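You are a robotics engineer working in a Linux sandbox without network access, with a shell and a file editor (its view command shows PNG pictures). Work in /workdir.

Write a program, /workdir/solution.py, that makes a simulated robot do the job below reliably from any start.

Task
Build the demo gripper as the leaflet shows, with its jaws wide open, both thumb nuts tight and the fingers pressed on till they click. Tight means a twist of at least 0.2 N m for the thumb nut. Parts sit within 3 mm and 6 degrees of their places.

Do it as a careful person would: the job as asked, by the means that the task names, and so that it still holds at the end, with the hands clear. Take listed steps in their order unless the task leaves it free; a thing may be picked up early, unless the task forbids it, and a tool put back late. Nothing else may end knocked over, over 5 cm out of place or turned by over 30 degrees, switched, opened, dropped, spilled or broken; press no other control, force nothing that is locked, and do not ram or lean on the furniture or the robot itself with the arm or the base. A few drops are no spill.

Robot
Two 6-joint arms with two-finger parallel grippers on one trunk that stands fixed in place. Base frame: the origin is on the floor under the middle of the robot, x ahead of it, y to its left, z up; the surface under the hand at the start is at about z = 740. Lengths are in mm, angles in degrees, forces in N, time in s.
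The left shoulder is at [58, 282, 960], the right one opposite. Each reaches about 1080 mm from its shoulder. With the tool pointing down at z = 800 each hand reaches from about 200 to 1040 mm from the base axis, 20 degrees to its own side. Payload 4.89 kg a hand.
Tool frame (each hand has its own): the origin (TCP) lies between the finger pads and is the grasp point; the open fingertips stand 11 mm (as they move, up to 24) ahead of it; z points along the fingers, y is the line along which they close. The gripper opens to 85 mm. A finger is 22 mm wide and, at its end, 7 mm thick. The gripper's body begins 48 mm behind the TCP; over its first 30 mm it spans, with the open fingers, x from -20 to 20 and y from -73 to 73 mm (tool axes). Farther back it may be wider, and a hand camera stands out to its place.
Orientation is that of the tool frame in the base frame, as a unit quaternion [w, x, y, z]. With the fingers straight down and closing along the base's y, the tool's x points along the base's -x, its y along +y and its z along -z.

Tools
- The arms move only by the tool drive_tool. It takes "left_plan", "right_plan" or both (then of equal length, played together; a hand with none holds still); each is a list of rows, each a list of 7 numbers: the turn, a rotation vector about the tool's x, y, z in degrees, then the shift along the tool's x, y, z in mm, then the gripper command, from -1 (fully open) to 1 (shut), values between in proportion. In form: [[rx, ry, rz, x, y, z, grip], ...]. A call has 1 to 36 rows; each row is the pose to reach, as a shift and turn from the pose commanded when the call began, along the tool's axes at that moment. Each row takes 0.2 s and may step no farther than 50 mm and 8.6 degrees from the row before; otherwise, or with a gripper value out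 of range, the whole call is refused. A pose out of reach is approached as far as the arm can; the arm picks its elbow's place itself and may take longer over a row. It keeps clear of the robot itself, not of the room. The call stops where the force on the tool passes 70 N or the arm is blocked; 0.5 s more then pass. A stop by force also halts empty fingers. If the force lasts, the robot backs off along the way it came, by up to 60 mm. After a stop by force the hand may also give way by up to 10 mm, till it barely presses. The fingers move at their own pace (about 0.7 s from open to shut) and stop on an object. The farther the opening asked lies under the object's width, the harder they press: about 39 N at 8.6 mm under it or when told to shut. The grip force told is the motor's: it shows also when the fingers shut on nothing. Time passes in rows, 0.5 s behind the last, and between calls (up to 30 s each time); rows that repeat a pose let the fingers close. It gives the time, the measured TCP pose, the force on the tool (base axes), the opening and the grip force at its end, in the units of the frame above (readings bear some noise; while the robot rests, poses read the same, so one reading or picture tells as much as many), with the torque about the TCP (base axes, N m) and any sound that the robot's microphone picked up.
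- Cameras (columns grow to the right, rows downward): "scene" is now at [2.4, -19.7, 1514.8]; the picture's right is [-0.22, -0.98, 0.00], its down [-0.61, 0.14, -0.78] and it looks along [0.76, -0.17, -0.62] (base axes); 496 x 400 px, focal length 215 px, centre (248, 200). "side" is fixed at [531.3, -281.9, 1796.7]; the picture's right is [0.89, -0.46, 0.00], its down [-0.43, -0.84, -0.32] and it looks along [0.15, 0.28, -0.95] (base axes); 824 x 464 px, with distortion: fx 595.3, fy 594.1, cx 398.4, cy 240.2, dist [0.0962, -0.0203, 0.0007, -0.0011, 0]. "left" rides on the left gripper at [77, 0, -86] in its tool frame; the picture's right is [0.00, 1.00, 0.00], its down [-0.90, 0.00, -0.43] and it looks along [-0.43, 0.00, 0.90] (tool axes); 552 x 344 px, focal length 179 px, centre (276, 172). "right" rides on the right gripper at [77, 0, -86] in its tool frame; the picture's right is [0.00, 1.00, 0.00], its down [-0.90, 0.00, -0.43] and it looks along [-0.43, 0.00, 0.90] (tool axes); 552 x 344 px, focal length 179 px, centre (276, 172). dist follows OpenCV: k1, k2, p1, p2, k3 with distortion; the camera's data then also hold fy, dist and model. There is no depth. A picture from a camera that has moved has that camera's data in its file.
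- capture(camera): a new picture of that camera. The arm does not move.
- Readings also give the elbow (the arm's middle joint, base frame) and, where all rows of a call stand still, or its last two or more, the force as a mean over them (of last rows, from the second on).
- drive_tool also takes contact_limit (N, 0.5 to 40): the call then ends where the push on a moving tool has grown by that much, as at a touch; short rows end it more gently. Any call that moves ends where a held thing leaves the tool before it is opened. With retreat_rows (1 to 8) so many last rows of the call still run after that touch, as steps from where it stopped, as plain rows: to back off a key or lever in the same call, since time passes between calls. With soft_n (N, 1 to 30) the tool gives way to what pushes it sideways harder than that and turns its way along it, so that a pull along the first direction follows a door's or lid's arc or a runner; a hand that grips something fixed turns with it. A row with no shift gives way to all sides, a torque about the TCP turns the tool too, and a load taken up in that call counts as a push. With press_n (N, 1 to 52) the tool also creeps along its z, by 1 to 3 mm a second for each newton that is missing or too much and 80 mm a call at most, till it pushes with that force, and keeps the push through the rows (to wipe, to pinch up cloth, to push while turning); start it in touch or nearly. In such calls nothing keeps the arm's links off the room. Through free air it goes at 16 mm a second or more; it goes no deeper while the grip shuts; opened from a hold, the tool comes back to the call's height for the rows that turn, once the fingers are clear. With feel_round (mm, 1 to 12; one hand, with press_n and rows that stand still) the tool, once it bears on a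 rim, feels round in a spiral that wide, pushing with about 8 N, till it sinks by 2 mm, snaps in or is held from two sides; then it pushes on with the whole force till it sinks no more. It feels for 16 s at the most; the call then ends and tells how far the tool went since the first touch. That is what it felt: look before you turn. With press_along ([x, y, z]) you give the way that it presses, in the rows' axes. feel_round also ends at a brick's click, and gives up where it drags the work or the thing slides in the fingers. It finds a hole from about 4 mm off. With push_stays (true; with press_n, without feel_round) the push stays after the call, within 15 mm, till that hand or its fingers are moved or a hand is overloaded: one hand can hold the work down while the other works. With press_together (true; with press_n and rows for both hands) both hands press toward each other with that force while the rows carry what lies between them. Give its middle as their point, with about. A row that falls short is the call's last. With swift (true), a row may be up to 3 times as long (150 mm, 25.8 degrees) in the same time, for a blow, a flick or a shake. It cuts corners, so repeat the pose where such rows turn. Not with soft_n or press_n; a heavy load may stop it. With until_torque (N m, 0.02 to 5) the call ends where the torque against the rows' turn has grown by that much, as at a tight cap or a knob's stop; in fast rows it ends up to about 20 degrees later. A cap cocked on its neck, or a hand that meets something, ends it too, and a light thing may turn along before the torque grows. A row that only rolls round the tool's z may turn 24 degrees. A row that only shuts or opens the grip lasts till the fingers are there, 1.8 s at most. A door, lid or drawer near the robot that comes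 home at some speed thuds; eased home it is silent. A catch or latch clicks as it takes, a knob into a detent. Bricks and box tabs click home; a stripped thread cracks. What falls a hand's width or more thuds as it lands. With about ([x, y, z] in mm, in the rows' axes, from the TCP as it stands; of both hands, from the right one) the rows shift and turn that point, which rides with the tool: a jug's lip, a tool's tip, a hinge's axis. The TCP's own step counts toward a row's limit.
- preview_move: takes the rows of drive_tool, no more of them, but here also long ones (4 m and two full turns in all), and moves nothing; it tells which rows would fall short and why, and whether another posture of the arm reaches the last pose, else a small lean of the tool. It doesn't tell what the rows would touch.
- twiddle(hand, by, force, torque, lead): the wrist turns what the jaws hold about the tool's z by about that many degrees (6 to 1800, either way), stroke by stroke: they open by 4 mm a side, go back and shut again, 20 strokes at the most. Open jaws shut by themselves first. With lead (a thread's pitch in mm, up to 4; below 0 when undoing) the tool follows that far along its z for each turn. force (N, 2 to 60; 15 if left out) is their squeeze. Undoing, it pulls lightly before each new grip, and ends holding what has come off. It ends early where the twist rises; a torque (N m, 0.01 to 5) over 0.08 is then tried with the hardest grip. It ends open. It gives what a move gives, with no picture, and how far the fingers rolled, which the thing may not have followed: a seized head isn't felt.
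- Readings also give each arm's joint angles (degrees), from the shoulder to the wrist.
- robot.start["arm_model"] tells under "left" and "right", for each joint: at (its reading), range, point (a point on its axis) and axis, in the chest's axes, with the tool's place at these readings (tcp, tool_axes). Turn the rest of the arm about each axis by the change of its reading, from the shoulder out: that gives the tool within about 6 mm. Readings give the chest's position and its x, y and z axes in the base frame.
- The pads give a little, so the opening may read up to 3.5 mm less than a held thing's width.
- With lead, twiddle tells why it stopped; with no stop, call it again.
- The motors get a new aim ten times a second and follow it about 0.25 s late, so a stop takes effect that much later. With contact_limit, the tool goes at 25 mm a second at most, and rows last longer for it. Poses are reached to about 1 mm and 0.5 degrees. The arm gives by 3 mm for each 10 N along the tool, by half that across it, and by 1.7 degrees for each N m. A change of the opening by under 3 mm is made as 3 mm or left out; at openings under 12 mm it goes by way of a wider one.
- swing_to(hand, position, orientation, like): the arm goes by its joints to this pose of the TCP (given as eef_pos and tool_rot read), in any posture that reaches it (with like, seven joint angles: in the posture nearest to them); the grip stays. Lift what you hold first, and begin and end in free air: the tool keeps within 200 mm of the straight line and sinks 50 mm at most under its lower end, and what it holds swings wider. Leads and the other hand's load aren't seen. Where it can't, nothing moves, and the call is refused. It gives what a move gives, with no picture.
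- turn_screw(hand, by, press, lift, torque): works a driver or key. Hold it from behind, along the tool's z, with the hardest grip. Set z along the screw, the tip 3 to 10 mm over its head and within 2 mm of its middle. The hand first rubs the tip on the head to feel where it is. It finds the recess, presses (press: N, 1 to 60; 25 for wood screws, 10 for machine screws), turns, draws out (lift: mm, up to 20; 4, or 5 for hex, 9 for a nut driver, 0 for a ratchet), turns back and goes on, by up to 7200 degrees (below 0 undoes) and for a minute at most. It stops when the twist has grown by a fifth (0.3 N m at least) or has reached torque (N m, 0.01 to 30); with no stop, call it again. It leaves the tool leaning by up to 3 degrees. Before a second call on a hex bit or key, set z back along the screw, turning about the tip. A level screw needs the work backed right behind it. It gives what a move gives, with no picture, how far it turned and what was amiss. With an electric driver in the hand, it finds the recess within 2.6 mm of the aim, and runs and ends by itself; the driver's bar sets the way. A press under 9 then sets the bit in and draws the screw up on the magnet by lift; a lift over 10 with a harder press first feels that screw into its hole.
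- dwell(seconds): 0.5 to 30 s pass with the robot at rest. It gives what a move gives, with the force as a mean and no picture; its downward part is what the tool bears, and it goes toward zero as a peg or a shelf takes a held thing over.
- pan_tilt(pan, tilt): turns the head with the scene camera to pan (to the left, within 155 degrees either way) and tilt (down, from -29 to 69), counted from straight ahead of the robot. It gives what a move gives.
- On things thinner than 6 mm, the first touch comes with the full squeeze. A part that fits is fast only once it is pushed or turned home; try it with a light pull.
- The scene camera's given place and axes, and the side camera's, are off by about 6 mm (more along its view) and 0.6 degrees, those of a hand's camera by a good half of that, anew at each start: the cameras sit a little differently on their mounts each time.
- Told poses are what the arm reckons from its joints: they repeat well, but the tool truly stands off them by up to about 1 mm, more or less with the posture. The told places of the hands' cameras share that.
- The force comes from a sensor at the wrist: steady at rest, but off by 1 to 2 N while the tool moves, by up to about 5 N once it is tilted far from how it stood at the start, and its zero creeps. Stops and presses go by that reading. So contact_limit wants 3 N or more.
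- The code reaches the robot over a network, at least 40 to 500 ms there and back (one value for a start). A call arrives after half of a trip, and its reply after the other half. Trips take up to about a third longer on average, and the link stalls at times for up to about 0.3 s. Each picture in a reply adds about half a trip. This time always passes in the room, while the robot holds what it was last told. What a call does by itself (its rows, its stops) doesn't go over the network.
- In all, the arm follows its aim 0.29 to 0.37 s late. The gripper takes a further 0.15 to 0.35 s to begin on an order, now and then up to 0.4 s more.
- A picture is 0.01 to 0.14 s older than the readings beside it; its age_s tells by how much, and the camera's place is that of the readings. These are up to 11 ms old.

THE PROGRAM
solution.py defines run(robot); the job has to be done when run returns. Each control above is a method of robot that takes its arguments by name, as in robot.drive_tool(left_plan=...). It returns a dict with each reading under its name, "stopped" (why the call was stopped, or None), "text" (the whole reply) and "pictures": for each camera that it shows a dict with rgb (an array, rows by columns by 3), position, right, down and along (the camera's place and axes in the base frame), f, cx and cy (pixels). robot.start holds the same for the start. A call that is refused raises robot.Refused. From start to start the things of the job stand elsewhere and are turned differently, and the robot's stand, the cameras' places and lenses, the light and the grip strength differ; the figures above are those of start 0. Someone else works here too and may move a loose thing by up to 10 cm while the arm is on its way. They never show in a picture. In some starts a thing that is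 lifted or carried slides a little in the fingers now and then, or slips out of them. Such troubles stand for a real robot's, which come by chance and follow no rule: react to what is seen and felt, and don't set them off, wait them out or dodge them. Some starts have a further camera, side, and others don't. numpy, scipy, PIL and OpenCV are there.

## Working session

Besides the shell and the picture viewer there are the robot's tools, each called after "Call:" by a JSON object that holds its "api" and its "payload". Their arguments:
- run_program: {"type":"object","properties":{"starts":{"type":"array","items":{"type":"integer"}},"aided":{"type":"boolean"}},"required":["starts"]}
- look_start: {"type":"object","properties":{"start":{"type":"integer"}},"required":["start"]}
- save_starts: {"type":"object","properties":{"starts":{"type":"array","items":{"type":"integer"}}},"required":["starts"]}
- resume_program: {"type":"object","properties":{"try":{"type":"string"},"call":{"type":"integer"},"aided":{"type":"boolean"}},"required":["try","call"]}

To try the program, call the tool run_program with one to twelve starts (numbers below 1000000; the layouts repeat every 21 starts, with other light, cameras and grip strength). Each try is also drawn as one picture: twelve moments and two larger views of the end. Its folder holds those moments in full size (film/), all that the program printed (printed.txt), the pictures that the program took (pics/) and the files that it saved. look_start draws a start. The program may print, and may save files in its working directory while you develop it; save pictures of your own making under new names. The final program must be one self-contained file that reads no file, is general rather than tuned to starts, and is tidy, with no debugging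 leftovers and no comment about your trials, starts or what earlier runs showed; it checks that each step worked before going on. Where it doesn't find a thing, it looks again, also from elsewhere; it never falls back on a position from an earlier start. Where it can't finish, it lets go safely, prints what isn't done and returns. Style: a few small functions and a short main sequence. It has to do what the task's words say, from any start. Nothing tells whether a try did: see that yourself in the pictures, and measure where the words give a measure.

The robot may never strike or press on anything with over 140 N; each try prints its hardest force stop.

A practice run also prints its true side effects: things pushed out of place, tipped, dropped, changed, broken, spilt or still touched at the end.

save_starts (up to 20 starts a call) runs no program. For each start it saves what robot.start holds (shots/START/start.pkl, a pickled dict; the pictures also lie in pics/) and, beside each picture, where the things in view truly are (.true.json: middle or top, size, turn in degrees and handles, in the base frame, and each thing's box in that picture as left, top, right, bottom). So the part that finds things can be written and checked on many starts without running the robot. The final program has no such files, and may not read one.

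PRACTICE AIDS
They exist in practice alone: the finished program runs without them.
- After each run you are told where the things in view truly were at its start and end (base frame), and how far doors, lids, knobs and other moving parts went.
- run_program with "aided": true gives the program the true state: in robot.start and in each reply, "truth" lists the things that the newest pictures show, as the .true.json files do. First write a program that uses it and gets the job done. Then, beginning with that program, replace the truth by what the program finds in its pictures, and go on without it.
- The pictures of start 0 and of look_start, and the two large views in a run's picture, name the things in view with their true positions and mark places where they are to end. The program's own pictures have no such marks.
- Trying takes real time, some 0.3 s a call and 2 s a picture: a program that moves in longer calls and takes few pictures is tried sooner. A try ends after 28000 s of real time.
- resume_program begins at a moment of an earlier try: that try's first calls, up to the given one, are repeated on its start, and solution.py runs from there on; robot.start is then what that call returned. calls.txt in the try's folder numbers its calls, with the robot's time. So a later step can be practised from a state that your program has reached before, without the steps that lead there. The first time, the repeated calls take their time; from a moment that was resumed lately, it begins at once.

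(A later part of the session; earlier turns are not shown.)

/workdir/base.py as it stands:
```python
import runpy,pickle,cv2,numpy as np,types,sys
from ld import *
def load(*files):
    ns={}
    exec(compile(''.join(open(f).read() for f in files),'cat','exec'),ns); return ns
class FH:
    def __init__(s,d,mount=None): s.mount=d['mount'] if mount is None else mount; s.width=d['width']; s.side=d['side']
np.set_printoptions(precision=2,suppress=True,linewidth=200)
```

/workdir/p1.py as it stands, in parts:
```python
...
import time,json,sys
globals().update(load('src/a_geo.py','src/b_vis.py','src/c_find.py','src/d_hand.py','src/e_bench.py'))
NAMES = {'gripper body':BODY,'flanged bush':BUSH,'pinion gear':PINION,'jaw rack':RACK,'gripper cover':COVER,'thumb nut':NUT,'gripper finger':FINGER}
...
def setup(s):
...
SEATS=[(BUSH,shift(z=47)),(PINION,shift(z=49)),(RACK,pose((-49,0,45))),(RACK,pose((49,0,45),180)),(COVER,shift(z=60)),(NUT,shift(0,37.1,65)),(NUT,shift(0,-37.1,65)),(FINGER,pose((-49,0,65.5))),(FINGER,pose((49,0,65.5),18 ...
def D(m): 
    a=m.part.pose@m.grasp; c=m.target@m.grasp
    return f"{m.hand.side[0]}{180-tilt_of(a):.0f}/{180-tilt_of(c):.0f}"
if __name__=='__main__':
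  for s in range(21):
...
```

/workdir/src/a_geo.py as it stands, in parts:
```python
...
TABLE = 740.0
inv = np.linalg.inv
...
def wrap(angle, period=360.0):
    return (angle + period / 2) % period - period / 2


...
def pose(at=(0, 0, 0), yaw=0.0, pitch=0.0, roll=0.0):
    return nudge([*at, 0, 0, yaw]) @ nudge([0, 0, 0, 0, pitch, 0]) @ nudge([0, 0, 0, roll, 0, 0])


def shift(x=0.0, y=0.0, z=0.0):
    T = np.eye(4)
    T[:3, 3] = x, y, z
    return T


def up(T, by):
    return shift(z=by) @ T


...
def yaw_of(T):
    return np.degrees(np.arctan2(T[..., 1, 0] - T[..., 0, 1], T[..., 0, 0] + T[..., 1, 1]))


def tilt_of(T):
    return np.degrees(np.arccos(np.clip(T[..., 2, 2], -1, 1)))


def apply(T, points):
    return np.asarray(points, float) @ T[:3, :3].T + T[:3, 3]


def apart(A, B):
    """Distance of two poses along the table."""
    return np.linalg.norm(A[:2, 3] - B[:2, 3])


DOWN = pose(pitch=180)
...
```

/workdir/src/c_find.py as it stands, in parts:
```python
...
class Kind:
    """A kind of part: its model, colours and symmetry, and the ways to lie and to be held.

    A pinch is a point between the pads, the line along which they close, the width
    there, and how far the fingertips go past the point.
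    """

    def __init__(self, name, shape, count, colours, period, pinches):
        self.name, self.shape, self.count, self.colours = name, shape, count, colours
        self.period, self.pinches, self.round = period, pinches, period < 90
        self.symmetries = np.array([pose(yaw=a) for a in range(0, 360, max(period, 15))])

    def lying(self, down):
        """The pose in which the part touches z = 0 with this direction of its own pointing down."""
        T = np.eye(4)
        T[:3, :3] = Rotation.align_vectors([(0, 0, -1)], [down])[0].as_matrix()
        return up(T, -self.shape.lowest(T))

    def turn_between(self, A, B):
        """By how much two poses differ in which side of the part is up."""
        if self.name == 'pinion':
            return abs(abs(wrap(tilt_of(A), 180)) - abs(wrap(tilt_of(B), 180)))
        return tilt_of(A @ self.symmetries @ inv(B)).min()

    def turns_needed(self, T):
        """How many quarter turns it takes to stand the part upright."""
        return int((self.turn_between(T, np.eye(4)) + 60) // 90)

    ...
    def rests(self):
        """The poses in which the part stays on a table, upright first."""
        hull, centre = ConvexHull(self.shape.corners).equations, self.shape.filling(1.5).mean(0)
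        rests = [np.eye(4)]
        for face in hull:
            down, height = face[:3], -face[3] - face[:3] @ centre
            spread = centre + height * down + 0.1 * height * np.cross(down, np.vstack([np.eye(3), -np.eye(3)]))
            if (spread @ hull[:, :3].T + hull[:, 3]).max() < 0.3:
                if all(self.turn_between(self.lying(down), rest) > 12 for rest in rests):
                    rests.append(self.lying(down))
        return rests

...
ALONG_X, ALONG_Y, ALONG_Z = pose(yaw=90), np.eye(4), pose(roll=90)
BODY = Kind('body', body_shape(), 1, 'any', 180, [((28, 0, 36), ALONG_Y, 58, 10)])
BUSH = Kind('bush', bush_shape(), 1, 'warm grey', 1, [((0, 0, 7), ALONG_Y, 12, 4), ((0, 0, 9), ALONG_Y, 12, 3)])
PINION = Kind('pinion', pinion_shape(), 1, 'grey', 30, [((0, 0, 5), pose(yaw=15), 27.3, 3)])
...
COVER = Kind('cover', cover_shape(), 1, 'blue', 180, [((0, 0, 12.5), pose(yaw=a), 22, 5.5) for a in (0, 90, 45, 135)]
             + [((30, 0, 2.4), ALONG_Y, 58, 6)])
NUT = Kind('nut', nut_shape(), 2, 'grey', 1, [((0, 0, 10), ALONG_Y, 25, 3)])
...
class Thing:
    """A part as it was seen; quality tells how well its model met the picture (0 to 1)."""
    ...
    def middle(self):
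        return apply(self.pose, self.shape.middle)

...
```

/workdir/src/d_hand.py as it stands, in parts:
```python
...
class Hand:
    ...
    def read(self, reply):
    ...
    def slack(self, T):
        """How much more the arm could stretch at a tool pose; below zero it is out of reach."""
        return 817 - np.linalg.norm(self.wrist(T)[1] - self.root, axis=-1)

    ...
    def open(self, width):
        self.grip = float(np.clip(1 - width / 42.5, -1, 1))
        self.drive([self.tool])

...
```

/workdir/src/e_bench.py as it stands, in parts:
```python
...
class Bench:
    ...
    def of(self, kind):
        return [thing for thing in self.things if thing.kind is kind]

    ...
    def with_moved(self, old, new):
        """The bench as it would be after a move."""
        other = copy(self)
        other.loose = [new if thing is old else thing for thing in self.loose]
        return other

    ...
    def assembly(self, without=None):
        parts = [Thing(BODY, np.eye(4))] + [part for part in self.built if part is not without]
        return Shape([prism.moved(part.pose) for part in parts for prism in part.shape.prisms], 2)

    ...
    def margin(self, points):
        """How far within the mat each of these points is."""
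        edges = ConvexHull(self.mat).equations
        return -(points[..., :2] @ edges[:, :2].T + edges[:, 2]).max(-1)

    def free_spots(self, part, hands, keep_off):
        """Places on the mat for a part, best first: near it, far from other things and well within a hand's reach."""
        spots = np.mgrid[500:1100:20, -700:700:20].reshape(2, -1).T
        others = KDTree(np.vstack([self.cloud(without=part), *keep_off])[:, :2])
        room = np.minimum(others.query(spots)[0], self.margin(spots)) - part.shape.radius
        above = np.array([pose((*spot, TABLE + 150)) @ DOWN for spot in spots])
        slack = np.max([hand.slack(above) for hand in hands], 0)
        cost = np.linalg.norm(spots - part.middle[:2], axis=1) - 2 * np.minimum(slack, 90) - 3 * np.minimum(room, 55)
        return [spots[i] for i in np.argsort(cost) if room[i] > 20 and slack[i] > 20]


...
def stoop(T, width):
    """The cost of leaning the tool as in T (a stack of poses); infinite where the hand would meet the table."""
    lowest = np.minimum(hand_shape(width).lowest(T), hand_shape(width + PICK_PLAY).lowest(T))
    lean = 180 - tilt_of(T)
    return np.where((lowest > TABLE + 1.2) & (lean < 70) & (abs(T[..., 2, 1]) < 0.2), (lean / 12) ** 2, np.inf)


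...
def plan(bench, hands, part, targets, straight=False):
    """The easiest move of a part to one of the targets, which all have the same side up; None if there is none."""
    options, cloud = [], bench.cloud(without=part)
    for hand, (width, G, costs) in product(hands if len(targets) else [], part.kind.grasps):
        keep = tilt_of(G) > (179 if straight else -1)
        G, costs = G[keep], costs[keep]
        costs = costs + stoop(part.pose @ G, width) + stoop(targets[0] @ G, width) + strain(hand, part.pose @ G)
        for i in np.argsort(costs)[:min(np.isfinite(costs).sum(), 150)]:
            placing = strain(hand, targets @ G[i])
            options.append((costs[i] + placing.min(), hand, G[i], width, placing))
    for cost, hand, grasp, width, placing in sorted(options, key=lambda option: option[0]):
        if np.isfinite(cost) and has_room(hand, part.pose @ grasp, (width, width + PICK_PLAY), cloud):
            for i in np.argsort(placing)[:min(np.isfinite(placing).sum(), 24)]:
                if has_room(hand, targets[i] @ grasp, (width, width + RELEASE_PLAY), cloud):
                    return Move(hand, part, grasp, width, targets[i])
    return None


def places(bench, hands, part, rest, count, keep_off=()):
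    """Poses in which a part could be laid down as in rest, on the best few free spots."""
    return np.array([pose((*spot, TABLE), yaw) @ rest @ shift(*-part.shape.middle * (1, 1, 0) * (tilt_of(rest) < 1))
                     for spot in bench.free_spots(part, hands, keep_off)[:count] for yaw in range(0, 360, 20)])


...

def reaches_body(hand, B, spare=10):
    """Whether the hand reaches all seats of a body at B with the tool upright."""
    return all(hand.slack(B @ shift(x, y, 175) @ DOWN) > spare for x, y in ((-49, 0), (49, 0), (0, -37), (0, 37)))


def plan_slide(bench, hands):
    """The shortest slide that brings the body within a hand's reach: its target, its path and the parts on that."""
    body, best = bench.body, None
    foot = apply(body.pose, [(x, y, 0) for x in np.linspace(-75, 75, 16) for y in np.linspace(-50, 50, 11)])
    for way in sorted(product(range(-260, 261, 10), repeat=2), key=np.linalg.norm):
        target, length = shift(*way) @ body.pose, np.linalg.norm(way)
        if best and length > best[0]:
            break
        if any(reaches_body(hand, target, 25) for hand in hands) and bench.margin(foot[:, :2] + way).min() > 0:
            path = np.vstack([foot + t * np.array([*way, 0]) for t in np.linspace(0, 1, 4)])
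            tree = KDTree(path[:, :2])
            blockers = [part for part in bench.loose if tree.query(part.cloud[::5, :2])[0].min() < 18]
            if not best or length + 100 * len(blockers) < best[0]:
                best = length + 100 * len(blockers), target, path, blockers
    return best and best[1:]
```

```bash
cd /workdir && python3 - <<'E'
s=open('src/e_bench.py').read()
a=s.index('def places(bench')
s=s[:a]+'''def reaches_body(hand, B, spare=10):
    """Whether the hand reaches all seats of a body at B with the tool upright."""
    return all(hand.slack(B @ shift(x, y, 175) @ DOWN) > spare for x, y in ((-49, 0), (49, 0), (0, -37), (0, 37)))


def places(bench, hands, part, rest=None, keep_off=()):
    """Poses for a part on the best free spots, in the given rest or else as it lies now."""
    if rest is None:
        rest = min(part.kind.rests, key=lambda T: part.kind.turn_between(T, part.pose))
    centred = shift(*-apply(rest, part.shape.middle)[:2]) @ rest
    builders = [hand for hand in hands if reaches_body(hand, bench.body.pose)] or hands
    return np.array([pose((*spot, TABLE), yaw) @ centred
                     for spot in bench.free_spots(part, builders, keep_off)[:8] for yaw in range(0, 360, 20)])


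def plan_progress(bench, hands, part, seat):
    """The move to the seat, or for a fallen part the move that turns it a quarter towards upright."""
    kind, turns = part.kind, part.kind.turns_needed(part.pose)
    if not turns:
        move = plan(bench, hands, part, bench.body.pose @ seat @ kind.symmetries, straight=True)
        return move and move._replace(final=True)
    moves = (plan(bench, hands, part, places(bench, hands, part, T)) for T in kind.rests if kind.turns_needed(T) < turns)
    return next(filter(None, moves), None)


def plan_relay(bench, hands, part, seat):
    """A move that lays the part down as it lies now, where and so turned that the work on it can go on."""
    targets = places(bench, hands, part)
    while move := plan(bench, hands, part, targets):
        moved = Thing(part.kind, move.target)
        if plan_progress(bench.with_moved(part, moved), hands, moved, seat):
            return move
        targets = targets[abs(wrap(yaw_of(targets @ inv(move.target)))) > 30]
    return None


def plan_slide(bench, hands, away_from=()):
    """The shortest slide of the body to within a hand's reach and away from some parts; first, what clears its path."""
    body, best = bench.body, (np.inf,)
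    foot = apply(body.pose, [(x, y, 0) for x in np.linspace(-75, 75, 16) for y in np.linspace(-50, 50, 11)])[:, :2]
    clouds = [(part, KDTree(part.cloud[:, :2])) for part in bench.loose]
    for way in sorted(product(range(-260, 261, 10), repeat=2), key=np.linalg.norm):
        target, length = shift(*way) @ body.pose, np.linalg.norm(way)
        if (length < best[0] and all(apart(target, part.pose) > 190 for part in away_from)
                and bench.margin(foot + way).min() > 0 and any(reaches_body(hand, target, 25) for hand in hands)):
            path = np.vstack([foot + t * np.array(way) for t in np.linspace(0, 1, 6)])
            blockers = [part for part, tree in clouds if tree.query(path)[0].min() < min(18, tree.query(foot)[0].min() - 1)]
            best = min(best, (length + 200 * len(blockers), target, path, blockers), key=lambda option: option[0])
    if np.isinf(best[0]):
        return None
    _, target, path, blockers = best
    if blockers:
        return plan(bench, hands, blockers[0], places(bench, hands, blockers[0], keep_off=[path]))
    return plan(bench, hands, body, target[None])


def plan_clearing(bench, hands, part):
    """A move that takes the nearest neighbour away from a part that cannot be got at."""
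    def distance(thing):
        return np.linalg.norm(thing.cloud[:, :2] - part.middle[:2], axis=1).min()

    around = part.middle[:2] + 25 * np.mgrid[-3:4, -3:4].reshape(2, -1).T
    moves = (plan_slide(bench, hands, [part]) if thing is bench.body else
             plan(bench, hands, thing, places(bench, hands, thing, keep_off=[around]))
             for thing in sorted(bench.things, key=distance) if thing is not part and distance(thing) < 110)
    return next(filter(None, moves), None)


def next_move(bench, hands, part, seat):
    """The next move on a part's way to its seat, or None."""
    if not any(reaches_body(hand, bench.body.pose) for hand in hands):
        return plan_slide(bench, hands)
    return plan_progress(bench, hands, part, seat) or plan_relay(bench, hands, part, seat) or plan_clearing(bench, hands, part)
'''
s=s.replace("others = KDTree(np.vstack([self.cloud(without=part), *keep_off])[:, :2])","others = KDTree(np.vstack([self.cloud(without=part)[:, :2], *keep_off]))")
s=s.replace('''    options, cloud = [], bench.cloud(without=part)
''','''    options, cloud = [], bench.cloud(without=part)
    if part is bench.body:
        cloud = np.vstack([cloud, part.cloud[part.cloud[:, 2] > TABLE + 66]])
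''')
open('src/e_bench.py','w').write(s)
s=open('p1.py').read()
a=s.index("if __name__")
s=s[:a]+'''def job(b,hands,k,S,p):
    out=[]
    for i in range(8):
        m=next_move(b,hands,p,S)
        if not m: out.append(k.name+' NONE'); break
        if m.final: out.append(m.hand.side[0]); break
        out.append(f"{m.part.kind.name}:{D(m)}:{apart(m.part.pose,m.target):.0f}"); m.part.pose=m.target
    b.loose.remove(p); return out
if __name__=='__main__':
  for s in range(21):
    b,hands=setup(s); t0=time.time(); out=[]
    for k,S in SEATS:
        out+=job(b,hands,k,S,b.of(k)[-1]) if b.of(k) else ['-']
        b.built.append(Thing(k,S)); b.body.shape=b.assembly()
    print(s,' '.join(out),round(time.time()-t0,1),flush=True)
'''
open('p1.py','w').write(s)
E
python3 p1.py
cat > p3.py <<'E'
from p1 import *
rng=np.random.default_rng(0)
for n,(k,S) in enumerate(SEATS):
  if n in (3,6,7): continue
  for ri,rest in enumerate(k.rests[1:]):
    res=[]
    for trial in range(5):
        b,hands=setup(int(rng.choice([0,2,4,5,6,7,8,9,11,14,15,17,18,19])))
        for k2,S2 in SEATS[:n]:
            b.built.append(Thing(k2,S2))
            if b.of(k2): b.loose.remove(b.of(k2)[0])
        b.body.shape=b.assembly()
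        if not b.of(k): continue
        p=b.of(k)[0]; t=rng.uniform(0,0.5); xy=p.pose[:2,3]*(1-t)+t*b.body.pose[:2,3]
        p.pose=pose((*xy,TABLE),rng.uniform(0,360))@rest
        if KDTree(b.cloud(without=p)[:,:2]).query(p.cloud[:,:2])[0].min()<3: continue
        t0=time.time(); res.append(' '.join(job(b,hands,k,S,p)).replace(k.name+':','')+f' ({time.time()-t0:.0f}s)')
    print(k.name,round(tilt_of(rest)),rest[2,:3].round(1),' | '.join(res),flush=True)
E
timeout 500 python3 p3.py
```

```text
0 bush:r15/15:199 r l r l l r r l r 11.4
1 body:r0/0:45 r r l r cover:l15/15:301 r r r r r 6.2
2 r r r r cover:l15/15:231 r r r r r 5.5
3 body:r0/0:45 r r r rack:l0/0:87 r r r r r finger:r0/0:31 r 5.7
4 r l l r l r r body:r15/15:89 finger:r15/15:140 l r 5.5
5 l l r rack:l22/23:215 l l r l r r 4.1
6 r pinion:l0/0:123 r rack:r22/22:248 r rack:l0/0:162 r cover:l7/7:226 r r r r finger:l15/15:163 r 6.2
7 r l r l l r l r body:l15/15:70 finger:l22/22:168 r 5.6
8 bush:l8/8:145 l l l l l nut:l15/15:231 l r finger:r0/0:240 l finger:r0/0:141 l 6.4
9 r r rack:l15/15:148 r rack:l0/0:118 r cover:l0/0:232 r r r r r 6.2
10 body:r8/8:54 r r r r l r r r r 5.0
11 l l l l l r l finger:l15/15:98 l l 5.0
12 body:l7/7:73 l l rack:r15/15:216 l l l l nut:r0/0:114 l finger:r0/0:101 l l 6.8
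13 finger:r0/0:112 body:r7/7:89 r pinion:l0/0:278 r r r cover:l0/0:115 r r r r r 15.4
14 r pinion:l0/0:37 r r rack:l0/0:174 r cover:l8/7:277 r r r finger:r15/15:195 r r 7.1
15 r l l rack:l0/0:156 r l r r finger:l15/15:266 l r 5.7
16 body:l7/7:63 l l l l cover:l22/23:163 l nut:r22/22:276 l r l finger:r0/0:137 l 6.5
17 l l l l l r r r finger:l8/8:102 l 4.8
18 l l rack:r30/30:288 l l cover:l15/15:257 l r l r r 5.4
19 l l l rack:l15/15:177 l cover:l7/7:120 l nut:r8/8:141 r r r r 5.8
20 body:l0/0:41 bush:l30/30:302 l l l l l nut:r8/8:310 l r finger:r30/30:268 l finger:r15/15:330 l 6.7
bush 108 [-1.   0.  -0.3] body:r0/0:22 cover:l7/7:112 rack:l0/0:108 bush NONE (16s) | cover:l0/0:57 rack:l0/0:389 cover:l7/7:20 cover:l7/7:20 cover:l7/7:0 cover:l7/7:0 cover:l7/7:0 cover:l7/7:0 (21s) | rack:l0/0:93 nut:r0/0:151 rack:l0/0:0 rack:l0/0:0 rack:l0/0:0 rack:l0/0:0 rack:l0/0:0 rack:l0/0:0 (22s) | nut:l0/0:126 rack:l0/0:95 body:r0/0:22 pinion:l0/0:296 bush NONE (15s) | rack:l0/0:176 nut:l0/0:95 bush NONE (9s)
bush 180 [-0.  0. -1.] rack:l0/0:108 cover:l0/0:121 bush NONE (2s) | body:r0/0:82 bush NONE (1s) | rack:l0/0:74 body:l0/0:120 rack:r0/0:131 body:l0/0:0 body:l0/0:0 body:l0/0:0 body:l0/0:0 body:l0/0:0 (11s) | finger:r0/0:182 body:l0/0:40 bush NONE (3s) | rack:l8/8:155 finger:r0/0:132 finger:l7/7:79 bush NONE (3s)
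pinion 90 [0.9 0.5 0. ] rack:l0/0:239 pinion NONE (1s) | rack:l0/0:199 nut:l0/0:156 pinion NONE (2s) | nut:r0/0:175 body:l0/0:148 rack:l0/0:206 pinion NONE (3s) | rack:l0/0:126 pinion NONE (1s) | rack:l0/0:179 nut:l0/0:67 nut:l0/0:82 pinion NONE (3s)
rack 90 [0. 1. 0.] l30/60:156 r (0s) | l45/45:120 r (0s) | l45/45:22 l (0s) | l45/45:115 r (0s) | l45/45:76 l (0s)
rack 90 [1. 0. 0.] l45/45:124 r (0s) | l38/52:18 l (0s) | l45/45:63 l (0s) | l45/45:84 r (0s) | r45/45:121 r (0s)
rack 90 [-0.4 -0.9  0. ] nut:l0/0:116 body:r0/0:81 rack NONE (11s) | body:r0/0:20 body:r0/0:0 body:r0/0:0 body:r0/0:0 body:r0/0:0 body:r0/0:0 body:r0/0:0 body:r0/0:0 (31s) | rack NONE (4s) | rack NONE (4s)
rack 129 [ 0.   0.8 -0.6] l16/23:154 r45/45:59 r (1s) | l16/23:50 l0/0:20 l38/52:12 l (1s) | l16/23:65 l38/52:12 l (1s) | r31/7:261 l30/60:68 r (1s)
cover 180 [-0.  0. -1.] cover NONE (3s) | body:l0/0:22 cover NONE (6s) | finger:l8/8:220 cover NONE (5s) | cover NONE (3s)
nut 90 [-1.  0.  0.] r45/45:154 r (1s) | l15/15:159 l45/45:35 l (2s) | l0/0:107 r30/60:26 r (1s) | r30/60:2 r (0s) | r38/52:9 r (0s)
nut 180 [-0.  0. -1.] l0/0:30 l30/60:33 l45/45:13 l (5s) | r0/0:40 r30/60:42 r38/52:13 r (3s) | r0/0:47 r45/45:34 r0/0:35 r45/45:36 r (5s) | l30/60:36 r45/45:23 r (1s)
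nut 43 [-0.7  0.   0.7] l20/22:97 r (0s) | l20/22:171 r (0s) | l11/38:25 l (1s) | l20/22:56 l (0s) | r11/11:153 r20/22:45 l (2s)
finger 106 [ 0.7  0.7 -0.3] finger NONE (0s) | finger NONE (0s) | body:r15/15:0 body:r15/15:0 body:r15/15:0 body:r15/15:0 body:r15/15:0 body:r15/15:0 body:r15/15:0 body:r15/15:0 (3s) | body:r15/15:20 body:r15/15:0 body:r15/15:0 body:r15/15:0 body:r15/15:0 body:r15/15:0 body:r15/15:0 body:r15/15:0 (3s)
finger 109 [ 0.9  0.  -0.3] r41/68:55 r (0s) | r64/45:141 r (0s) | r41/68:54 r (0s) | r4/4:232 r41/68:40 l (1s)
finger 85 [-1.   0.   0.1] r40/45:97 r (0s) | l5/5:107 l25/60:33 l (1s) | body:r15/15:81 r40/45:59 r (2s) | l55/30:98 l (0s) | r40/45:23 r (0s)
finger 90 [0. 1. 0.] r38/52:111 r (0s) | l7/7:137 l30/60:3 l (1s) | r38/52:182 r (0s) | r38/52:94 r (0s)
finger 90 [ 0. -1.  0.] body:r15/15:117 l15/15:125 r22/68:15 l (2s) | l23/23:248 r37/52:23 r (1s) | l37/52:195 l (0s) | l8/8:135 l22/68:5 l (1s) | r38/52:84 r (0s)
```

```bash
cd /workdir && python3 - <<'E'
s=open('src/c_find.py').read()
s=s.replace('''    A pinch is a point between the pads, the line along which they close, the width
    there, and how far the fingertips go past the point.
    """

    def __init__(self, name, shape, count, colours, period, pinches):
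''','''    A pinch is a point between the pads, the line along which they close, the width
    there, and how far the fingertips go past the point. From a tilt of perch degrees
    the part settles upright by itself.
    """

    def __init__(self, name, shape, count, colours, period, pinches, perch=0):
''')
s=s.replace('''        self.symmetries = np.array([pose(yaw=a) for a in range(0, 360, max(period, 15))])
''','''        self.symmetries = np.array([pose(yaw=a) for a in range(0, 360, max(period, 15))])
        self.perch = up(self.lying(-pose(pitch=-perch)[2, :3]), 3)
''')
s=s.replace('''        for face in hull:
            down, height = face[:3], -face[3] - face[:3] @ centre
''','''        for height, down in sorted(zip(-hull[:, 3] - hull[:, :3] @ centre, hull[:, :3]), key=lambda face: face[0]):
''').replace(".max() < 0.3:",".max() < 0.05:")
s=s.replace("[((0, 0, 7), ALONG_Y, 12, 4), ((0, 0, 9), ALONG_Y, 12, 3)])","[\n    ((0, 0, 7), ALONG_Y, 12, 4), ((0, 0, 9), ALONG_Y, 12, 3), ((0, 0, 1), ALONG_Y, 18, 6)], perch=20)")
s=s.replace("+ [((30, 0, 2.4), ALONG_Y, 58, 6)])","+ [((30, 0, 2.4), ALONG_Y, 58, 10)], perch=67.5)")
open('src/c_find.py','w').write(s)
s=open('src/e_bench.py').read()
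s=s.replace("(abs(T[..., 2, 1]) < 0.2)","(abs(T[..., 2, 1]) < 0.45)")
s=s.replace('''    moves = (plan(bench, hands, part, places(bench, hands, part, T)) for T in kind.rests if kind.turns_needed(T) < turns)
''','''    rests = [T for T in kind.rests if kind.turns_needed(T) < turns] + [kind.perch]
    moves = (plan(bench, hands, part, places(bench, hands, part, rest)) for rest in rests)
''')
s=s.replace('''             for thing in sorted(bench.things, key=distance) if thing is not part and distance(thing) < 110)
    return next(filter(None, moves), None)''','''             for thing in sorted(bench.things, key=distance) if thing is not part and distance(thing) < 110)
    return next((move for move in moves if move and apart(move.part.pose, move.target) > 15), None)''')
open('src/e_bench.py','w').write(s)
s=open('p1.py').read()
s=s.replace("m.part.pose=m.target\n    b.loose","m.part.pose=m.target\n        if m.part.kind.turn_between(m.target,m.part.kind.perch)<1: m.part.pose=pose((*m.target[:2,3],TABLE),yaw_of(m.target))\n    b.loose")
open('p1.py','w').write(s)
E
timeout 570 python3 p3.py
```

```text
bush 180 [-0.  0. -1.] l22/50:23 rack:l0/0:91 body:r0/0:20 bush NONE (27s) | l45/27:19 rack:l0/0:389 cover:l0/0:57 bush NONE (27s) | r45/27:85 rack:l0/0:48 body:r0/0:32 nut:r0/0:22 bush NONE (38s) | l30/42:88 nut:l0/0:105 rack:l0/0:81 body:r0/0:40 bush NONE (42s) | l0/0:231 l45/27:5 nut:l0/0:40 bush NONE (25s)
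bush 108 [-0.7 -0.7 -0.3] cover:l0/0:138 rack:l0/0:119 bush NONE (25s) | body:r0/0:82 bush NONE (17s) | rack:l0/0:74 body:l0/0:120 rack:r0/0:131 bush NONE (45s) | finger:r0/0:190 body:l0/0:40 bush NONE (28s) | rack:l8/8:155 finger:r0/0:146 finger:l7/7:79 bush NONE (34s)
pinion 90 [0.7 0.7 0. ] l60/30:109 r (1s) | l22/68:79 r (1s) | r0/0:12 r45/45:5 r (4s) | l60/30:67 r (0s) | l30/60:102 r (1s)
rack 129 [ 0.   0.8 -0.6] l16/23:120 r45/45:59 r (1s) | l16/23:126 l45/45:38 r (1s) | l16/23:20 l45/45:12 l (1s) | l24/15:80 l45/45:61 r (1s) | l16/23:64 l45/45:44 l (1s)
rack 90 [0. 1. 0.] r22/68:167 r (1s) | l45/45:34 l (0s) | l38/52:59 l (0s) | r38/52:15 l (0s) | l0/0:147 r45/45:20 r (1s)
rack 90 [-0.4 -0.9  0. ] nut:l0/0:116 body:r0/0:81 rack NONE (16s) | body:r0/0:20 rack NONE (10s) | rack NONE (6s) | rack NONE (5s)
rack 90 [1. 0. 0.] l45/45:87 l (0s) | l0/0:139 l45/45:40 r (1s) | l0/0:35 l45/45:53 l (1s) | l23/68:85 l (0s) | l45/45:268 r (0s)
cover 180 [-0.  0. -1.] l0/0:316 r53/60:44 r (2s) | l45/68:100 l (1s) | l45/68:80 l (0s) | l60/53:94 l (0s)
nut 180 [-0.  0. -1.] l45/45:135 r22/68:25 r (1s) | r8/8:156 r30/60:39 r45/45:35 l (3s) | l30/60:94 l45/45:27 r (1s) | r22/67:24 r52/38:28 r (1s) | r22/67:68 r38/52:36 r (1s)
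nut 43 [0.5 0.5 0.7] l20/22:30 l (1s) | r11/38:48 r (1s) | r20/22:38 r (1s) | r21/22:33 r (0s)
nut 90 [ 0.7  0.7 -0. ] l0/0:77 r27/68:25 r (2s) | l30/60:171 r (0s) | l45/45:75 l (0s) | l21/21:35 l38/52:27 l (2s) | finger:r0/0:141 r8/7:126 r33/60:65 l (7s)
finger 93 [ 0.  -1.  -0.1] r41/52:94 r (0s) | r26/68:13 r (0s) | r41/52:64 r (0s) | l12/12:116 l33/60:35 l (2s) | r4/4:225 r48/45:34 r (1s)
finger 93 [ 0.   1.  -0.1] r41/52:35 r (0s) | l4/4:133 l26/68:3 l (1s) | r41/52:42 r (0s) | finger NONE (2s) | l48/45:184 l (0s)
finger 85 [-1.   0.   0.1] r40/45:97 r (0s) | l5/5:107 l25/60:33 l (1s) | body:r15/15:81 r40/45:59 r (3s) | l55/30:98 l (0s) | r40/45:23 r (0s)
finger 109 [ 0.9  0.  -0.3] l41/68:87 r (0s) | l4/4:84 l41/68:53 l (1s) | r4/4:213 r64/45:42 r (1s)
```

```bash
cd /workdir && python3 - <<'E'
s=open('src/e_bench.py').read()
a=s.index('def places(bench'); b=s.index('def plan_slide')
s=s[:a]+'''def places(bench, hands, part, rest=None, keep_off=()):
    """Poses for a part on the best free spots, in the given rest or else as it lies now."""
    rests = part.kind.rests if rest is None else [rest]
    rest = min((T @ S for T in rests for S in part.kind.symmetries), key=lambda T: tilt_of(T @ inv(part.pose)))
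    centred = shift(*-apply(rest, part.shape.middle)[:2]) @ rest
    builders = [hand for hand in hands if reaches_body(hand, bench.body.pose)] or hands
    return np.array([pose((*spot, TABLE), yaw) @ centred
                     for spot in bench.free_spots(part, builders, keep_off)[:8] for yaw in range(0, 360, 20)])


def plan_progress(bench, hands, part, seat):
    """The move to the seat, or for a fallen part the move that turns it towards upright."""
    kind, turns = part.kind, part.kind.turns_needed(part.pose)
    if not turns:
        move = plan(bench, hands, part, bench.body.pose @ seat @ kind.symmetries, straight=True)
        return move and move._replace(final=True)
    rests = [rest for rest in kind.rests if kind.turns_needed(rest) < turns] + [kind.perch]
    return next(filter(None, (plan(bench, hands, part, places(bench, hands, part, rest)) for rest in rests)), None)


def plan_relay(bench, hands, part, seat):
    """A move that lays the part down somewhere else, so turned that the work on it can go on."""
    kind = part.kind
    rests = [rest for rest in kind.rests if kind.turns_needed(rest) == kind.turns_needed(part.pose)]
    for rest in sorted(rests, key=lambda rest: kind.turn_between(rest, part.pose)):
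        targets = places(bench, hands, part, rest)
        while move := plan(bench, hands, part, targets):
            moved = Thing(kind, move.target)
            if plan_progress(bench.with_moved(part, moved), hands, moved, seat):
                return move
            targets = targets[abs(wrap(yaw_of(targets @ inv(move.target)))) > 30]
    return None


'''+s[b:]
open('src/e_bench.py','w').write(s)
s=open('p3.py').read()
s=s.replace("if n in (3,6,7): continue","if n not in (0,2): continue")
open('p3.py','w').write(s)
E
timeout 570 python3 p3.py
```

```text
bush 180 [-0.  0. -1.] l22/50:23 l25/62:31 l (2s) | l45/27:19 l3/3:41 l63/25:16 l (4s) | r45/27:85 r25/62:39 r (2s) | l30/42:88 l3/3:45 r18/70:15 l (3s) | l0/0:231 l45/27:5 r25/62:40 r (4s)
bush 108 [-0.7 -0.7 -0.3] l25/62:36 l (1s) | l3/3:49 l25/62:45 l (3s) | r25/62:59 r (1s) | r63/25:64 r (1s) | r18/70:159 r (1s)
rack 129 [ 0.   0.8 -0.6] l16/23:75 r22/68:23 r (3s) | l16/23:48 l0/0:20 l38/52:25 l (2s) | l16/23:99 l45/45:21 r (1s) | l24/15:135 l45/45:61 r (1s)
rack 90 [0. 1. 0.] l30/60:156 r (0s) | l45/45:120 r (0s) | l45/45:22 l (0s) | l45/45:115 r (0s) | l45/45:76 l (0s)
rack 90 [-0.4 -0.9  0. ] body:l7/7:45 nut:l0/0:97 finger:l22/22:273 r46/68:103 l38/52:9 r (28s) | l61/52:31 l45/45:11 l (8s) | l0/0:245 nut:l0/0:55 rack NONE (17s) | body:r0/0:50 rack NONE (12s) | l15/15:164 rack NONE (11s)
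rack 90 [1. 0. 0.] l0/0:158 l45/45:79 r (1s) | l45/45:99 l (0s) | l45/45:113 r (0s) | r22/68:45 r (0s) | l38/52:106 l (0s)
```

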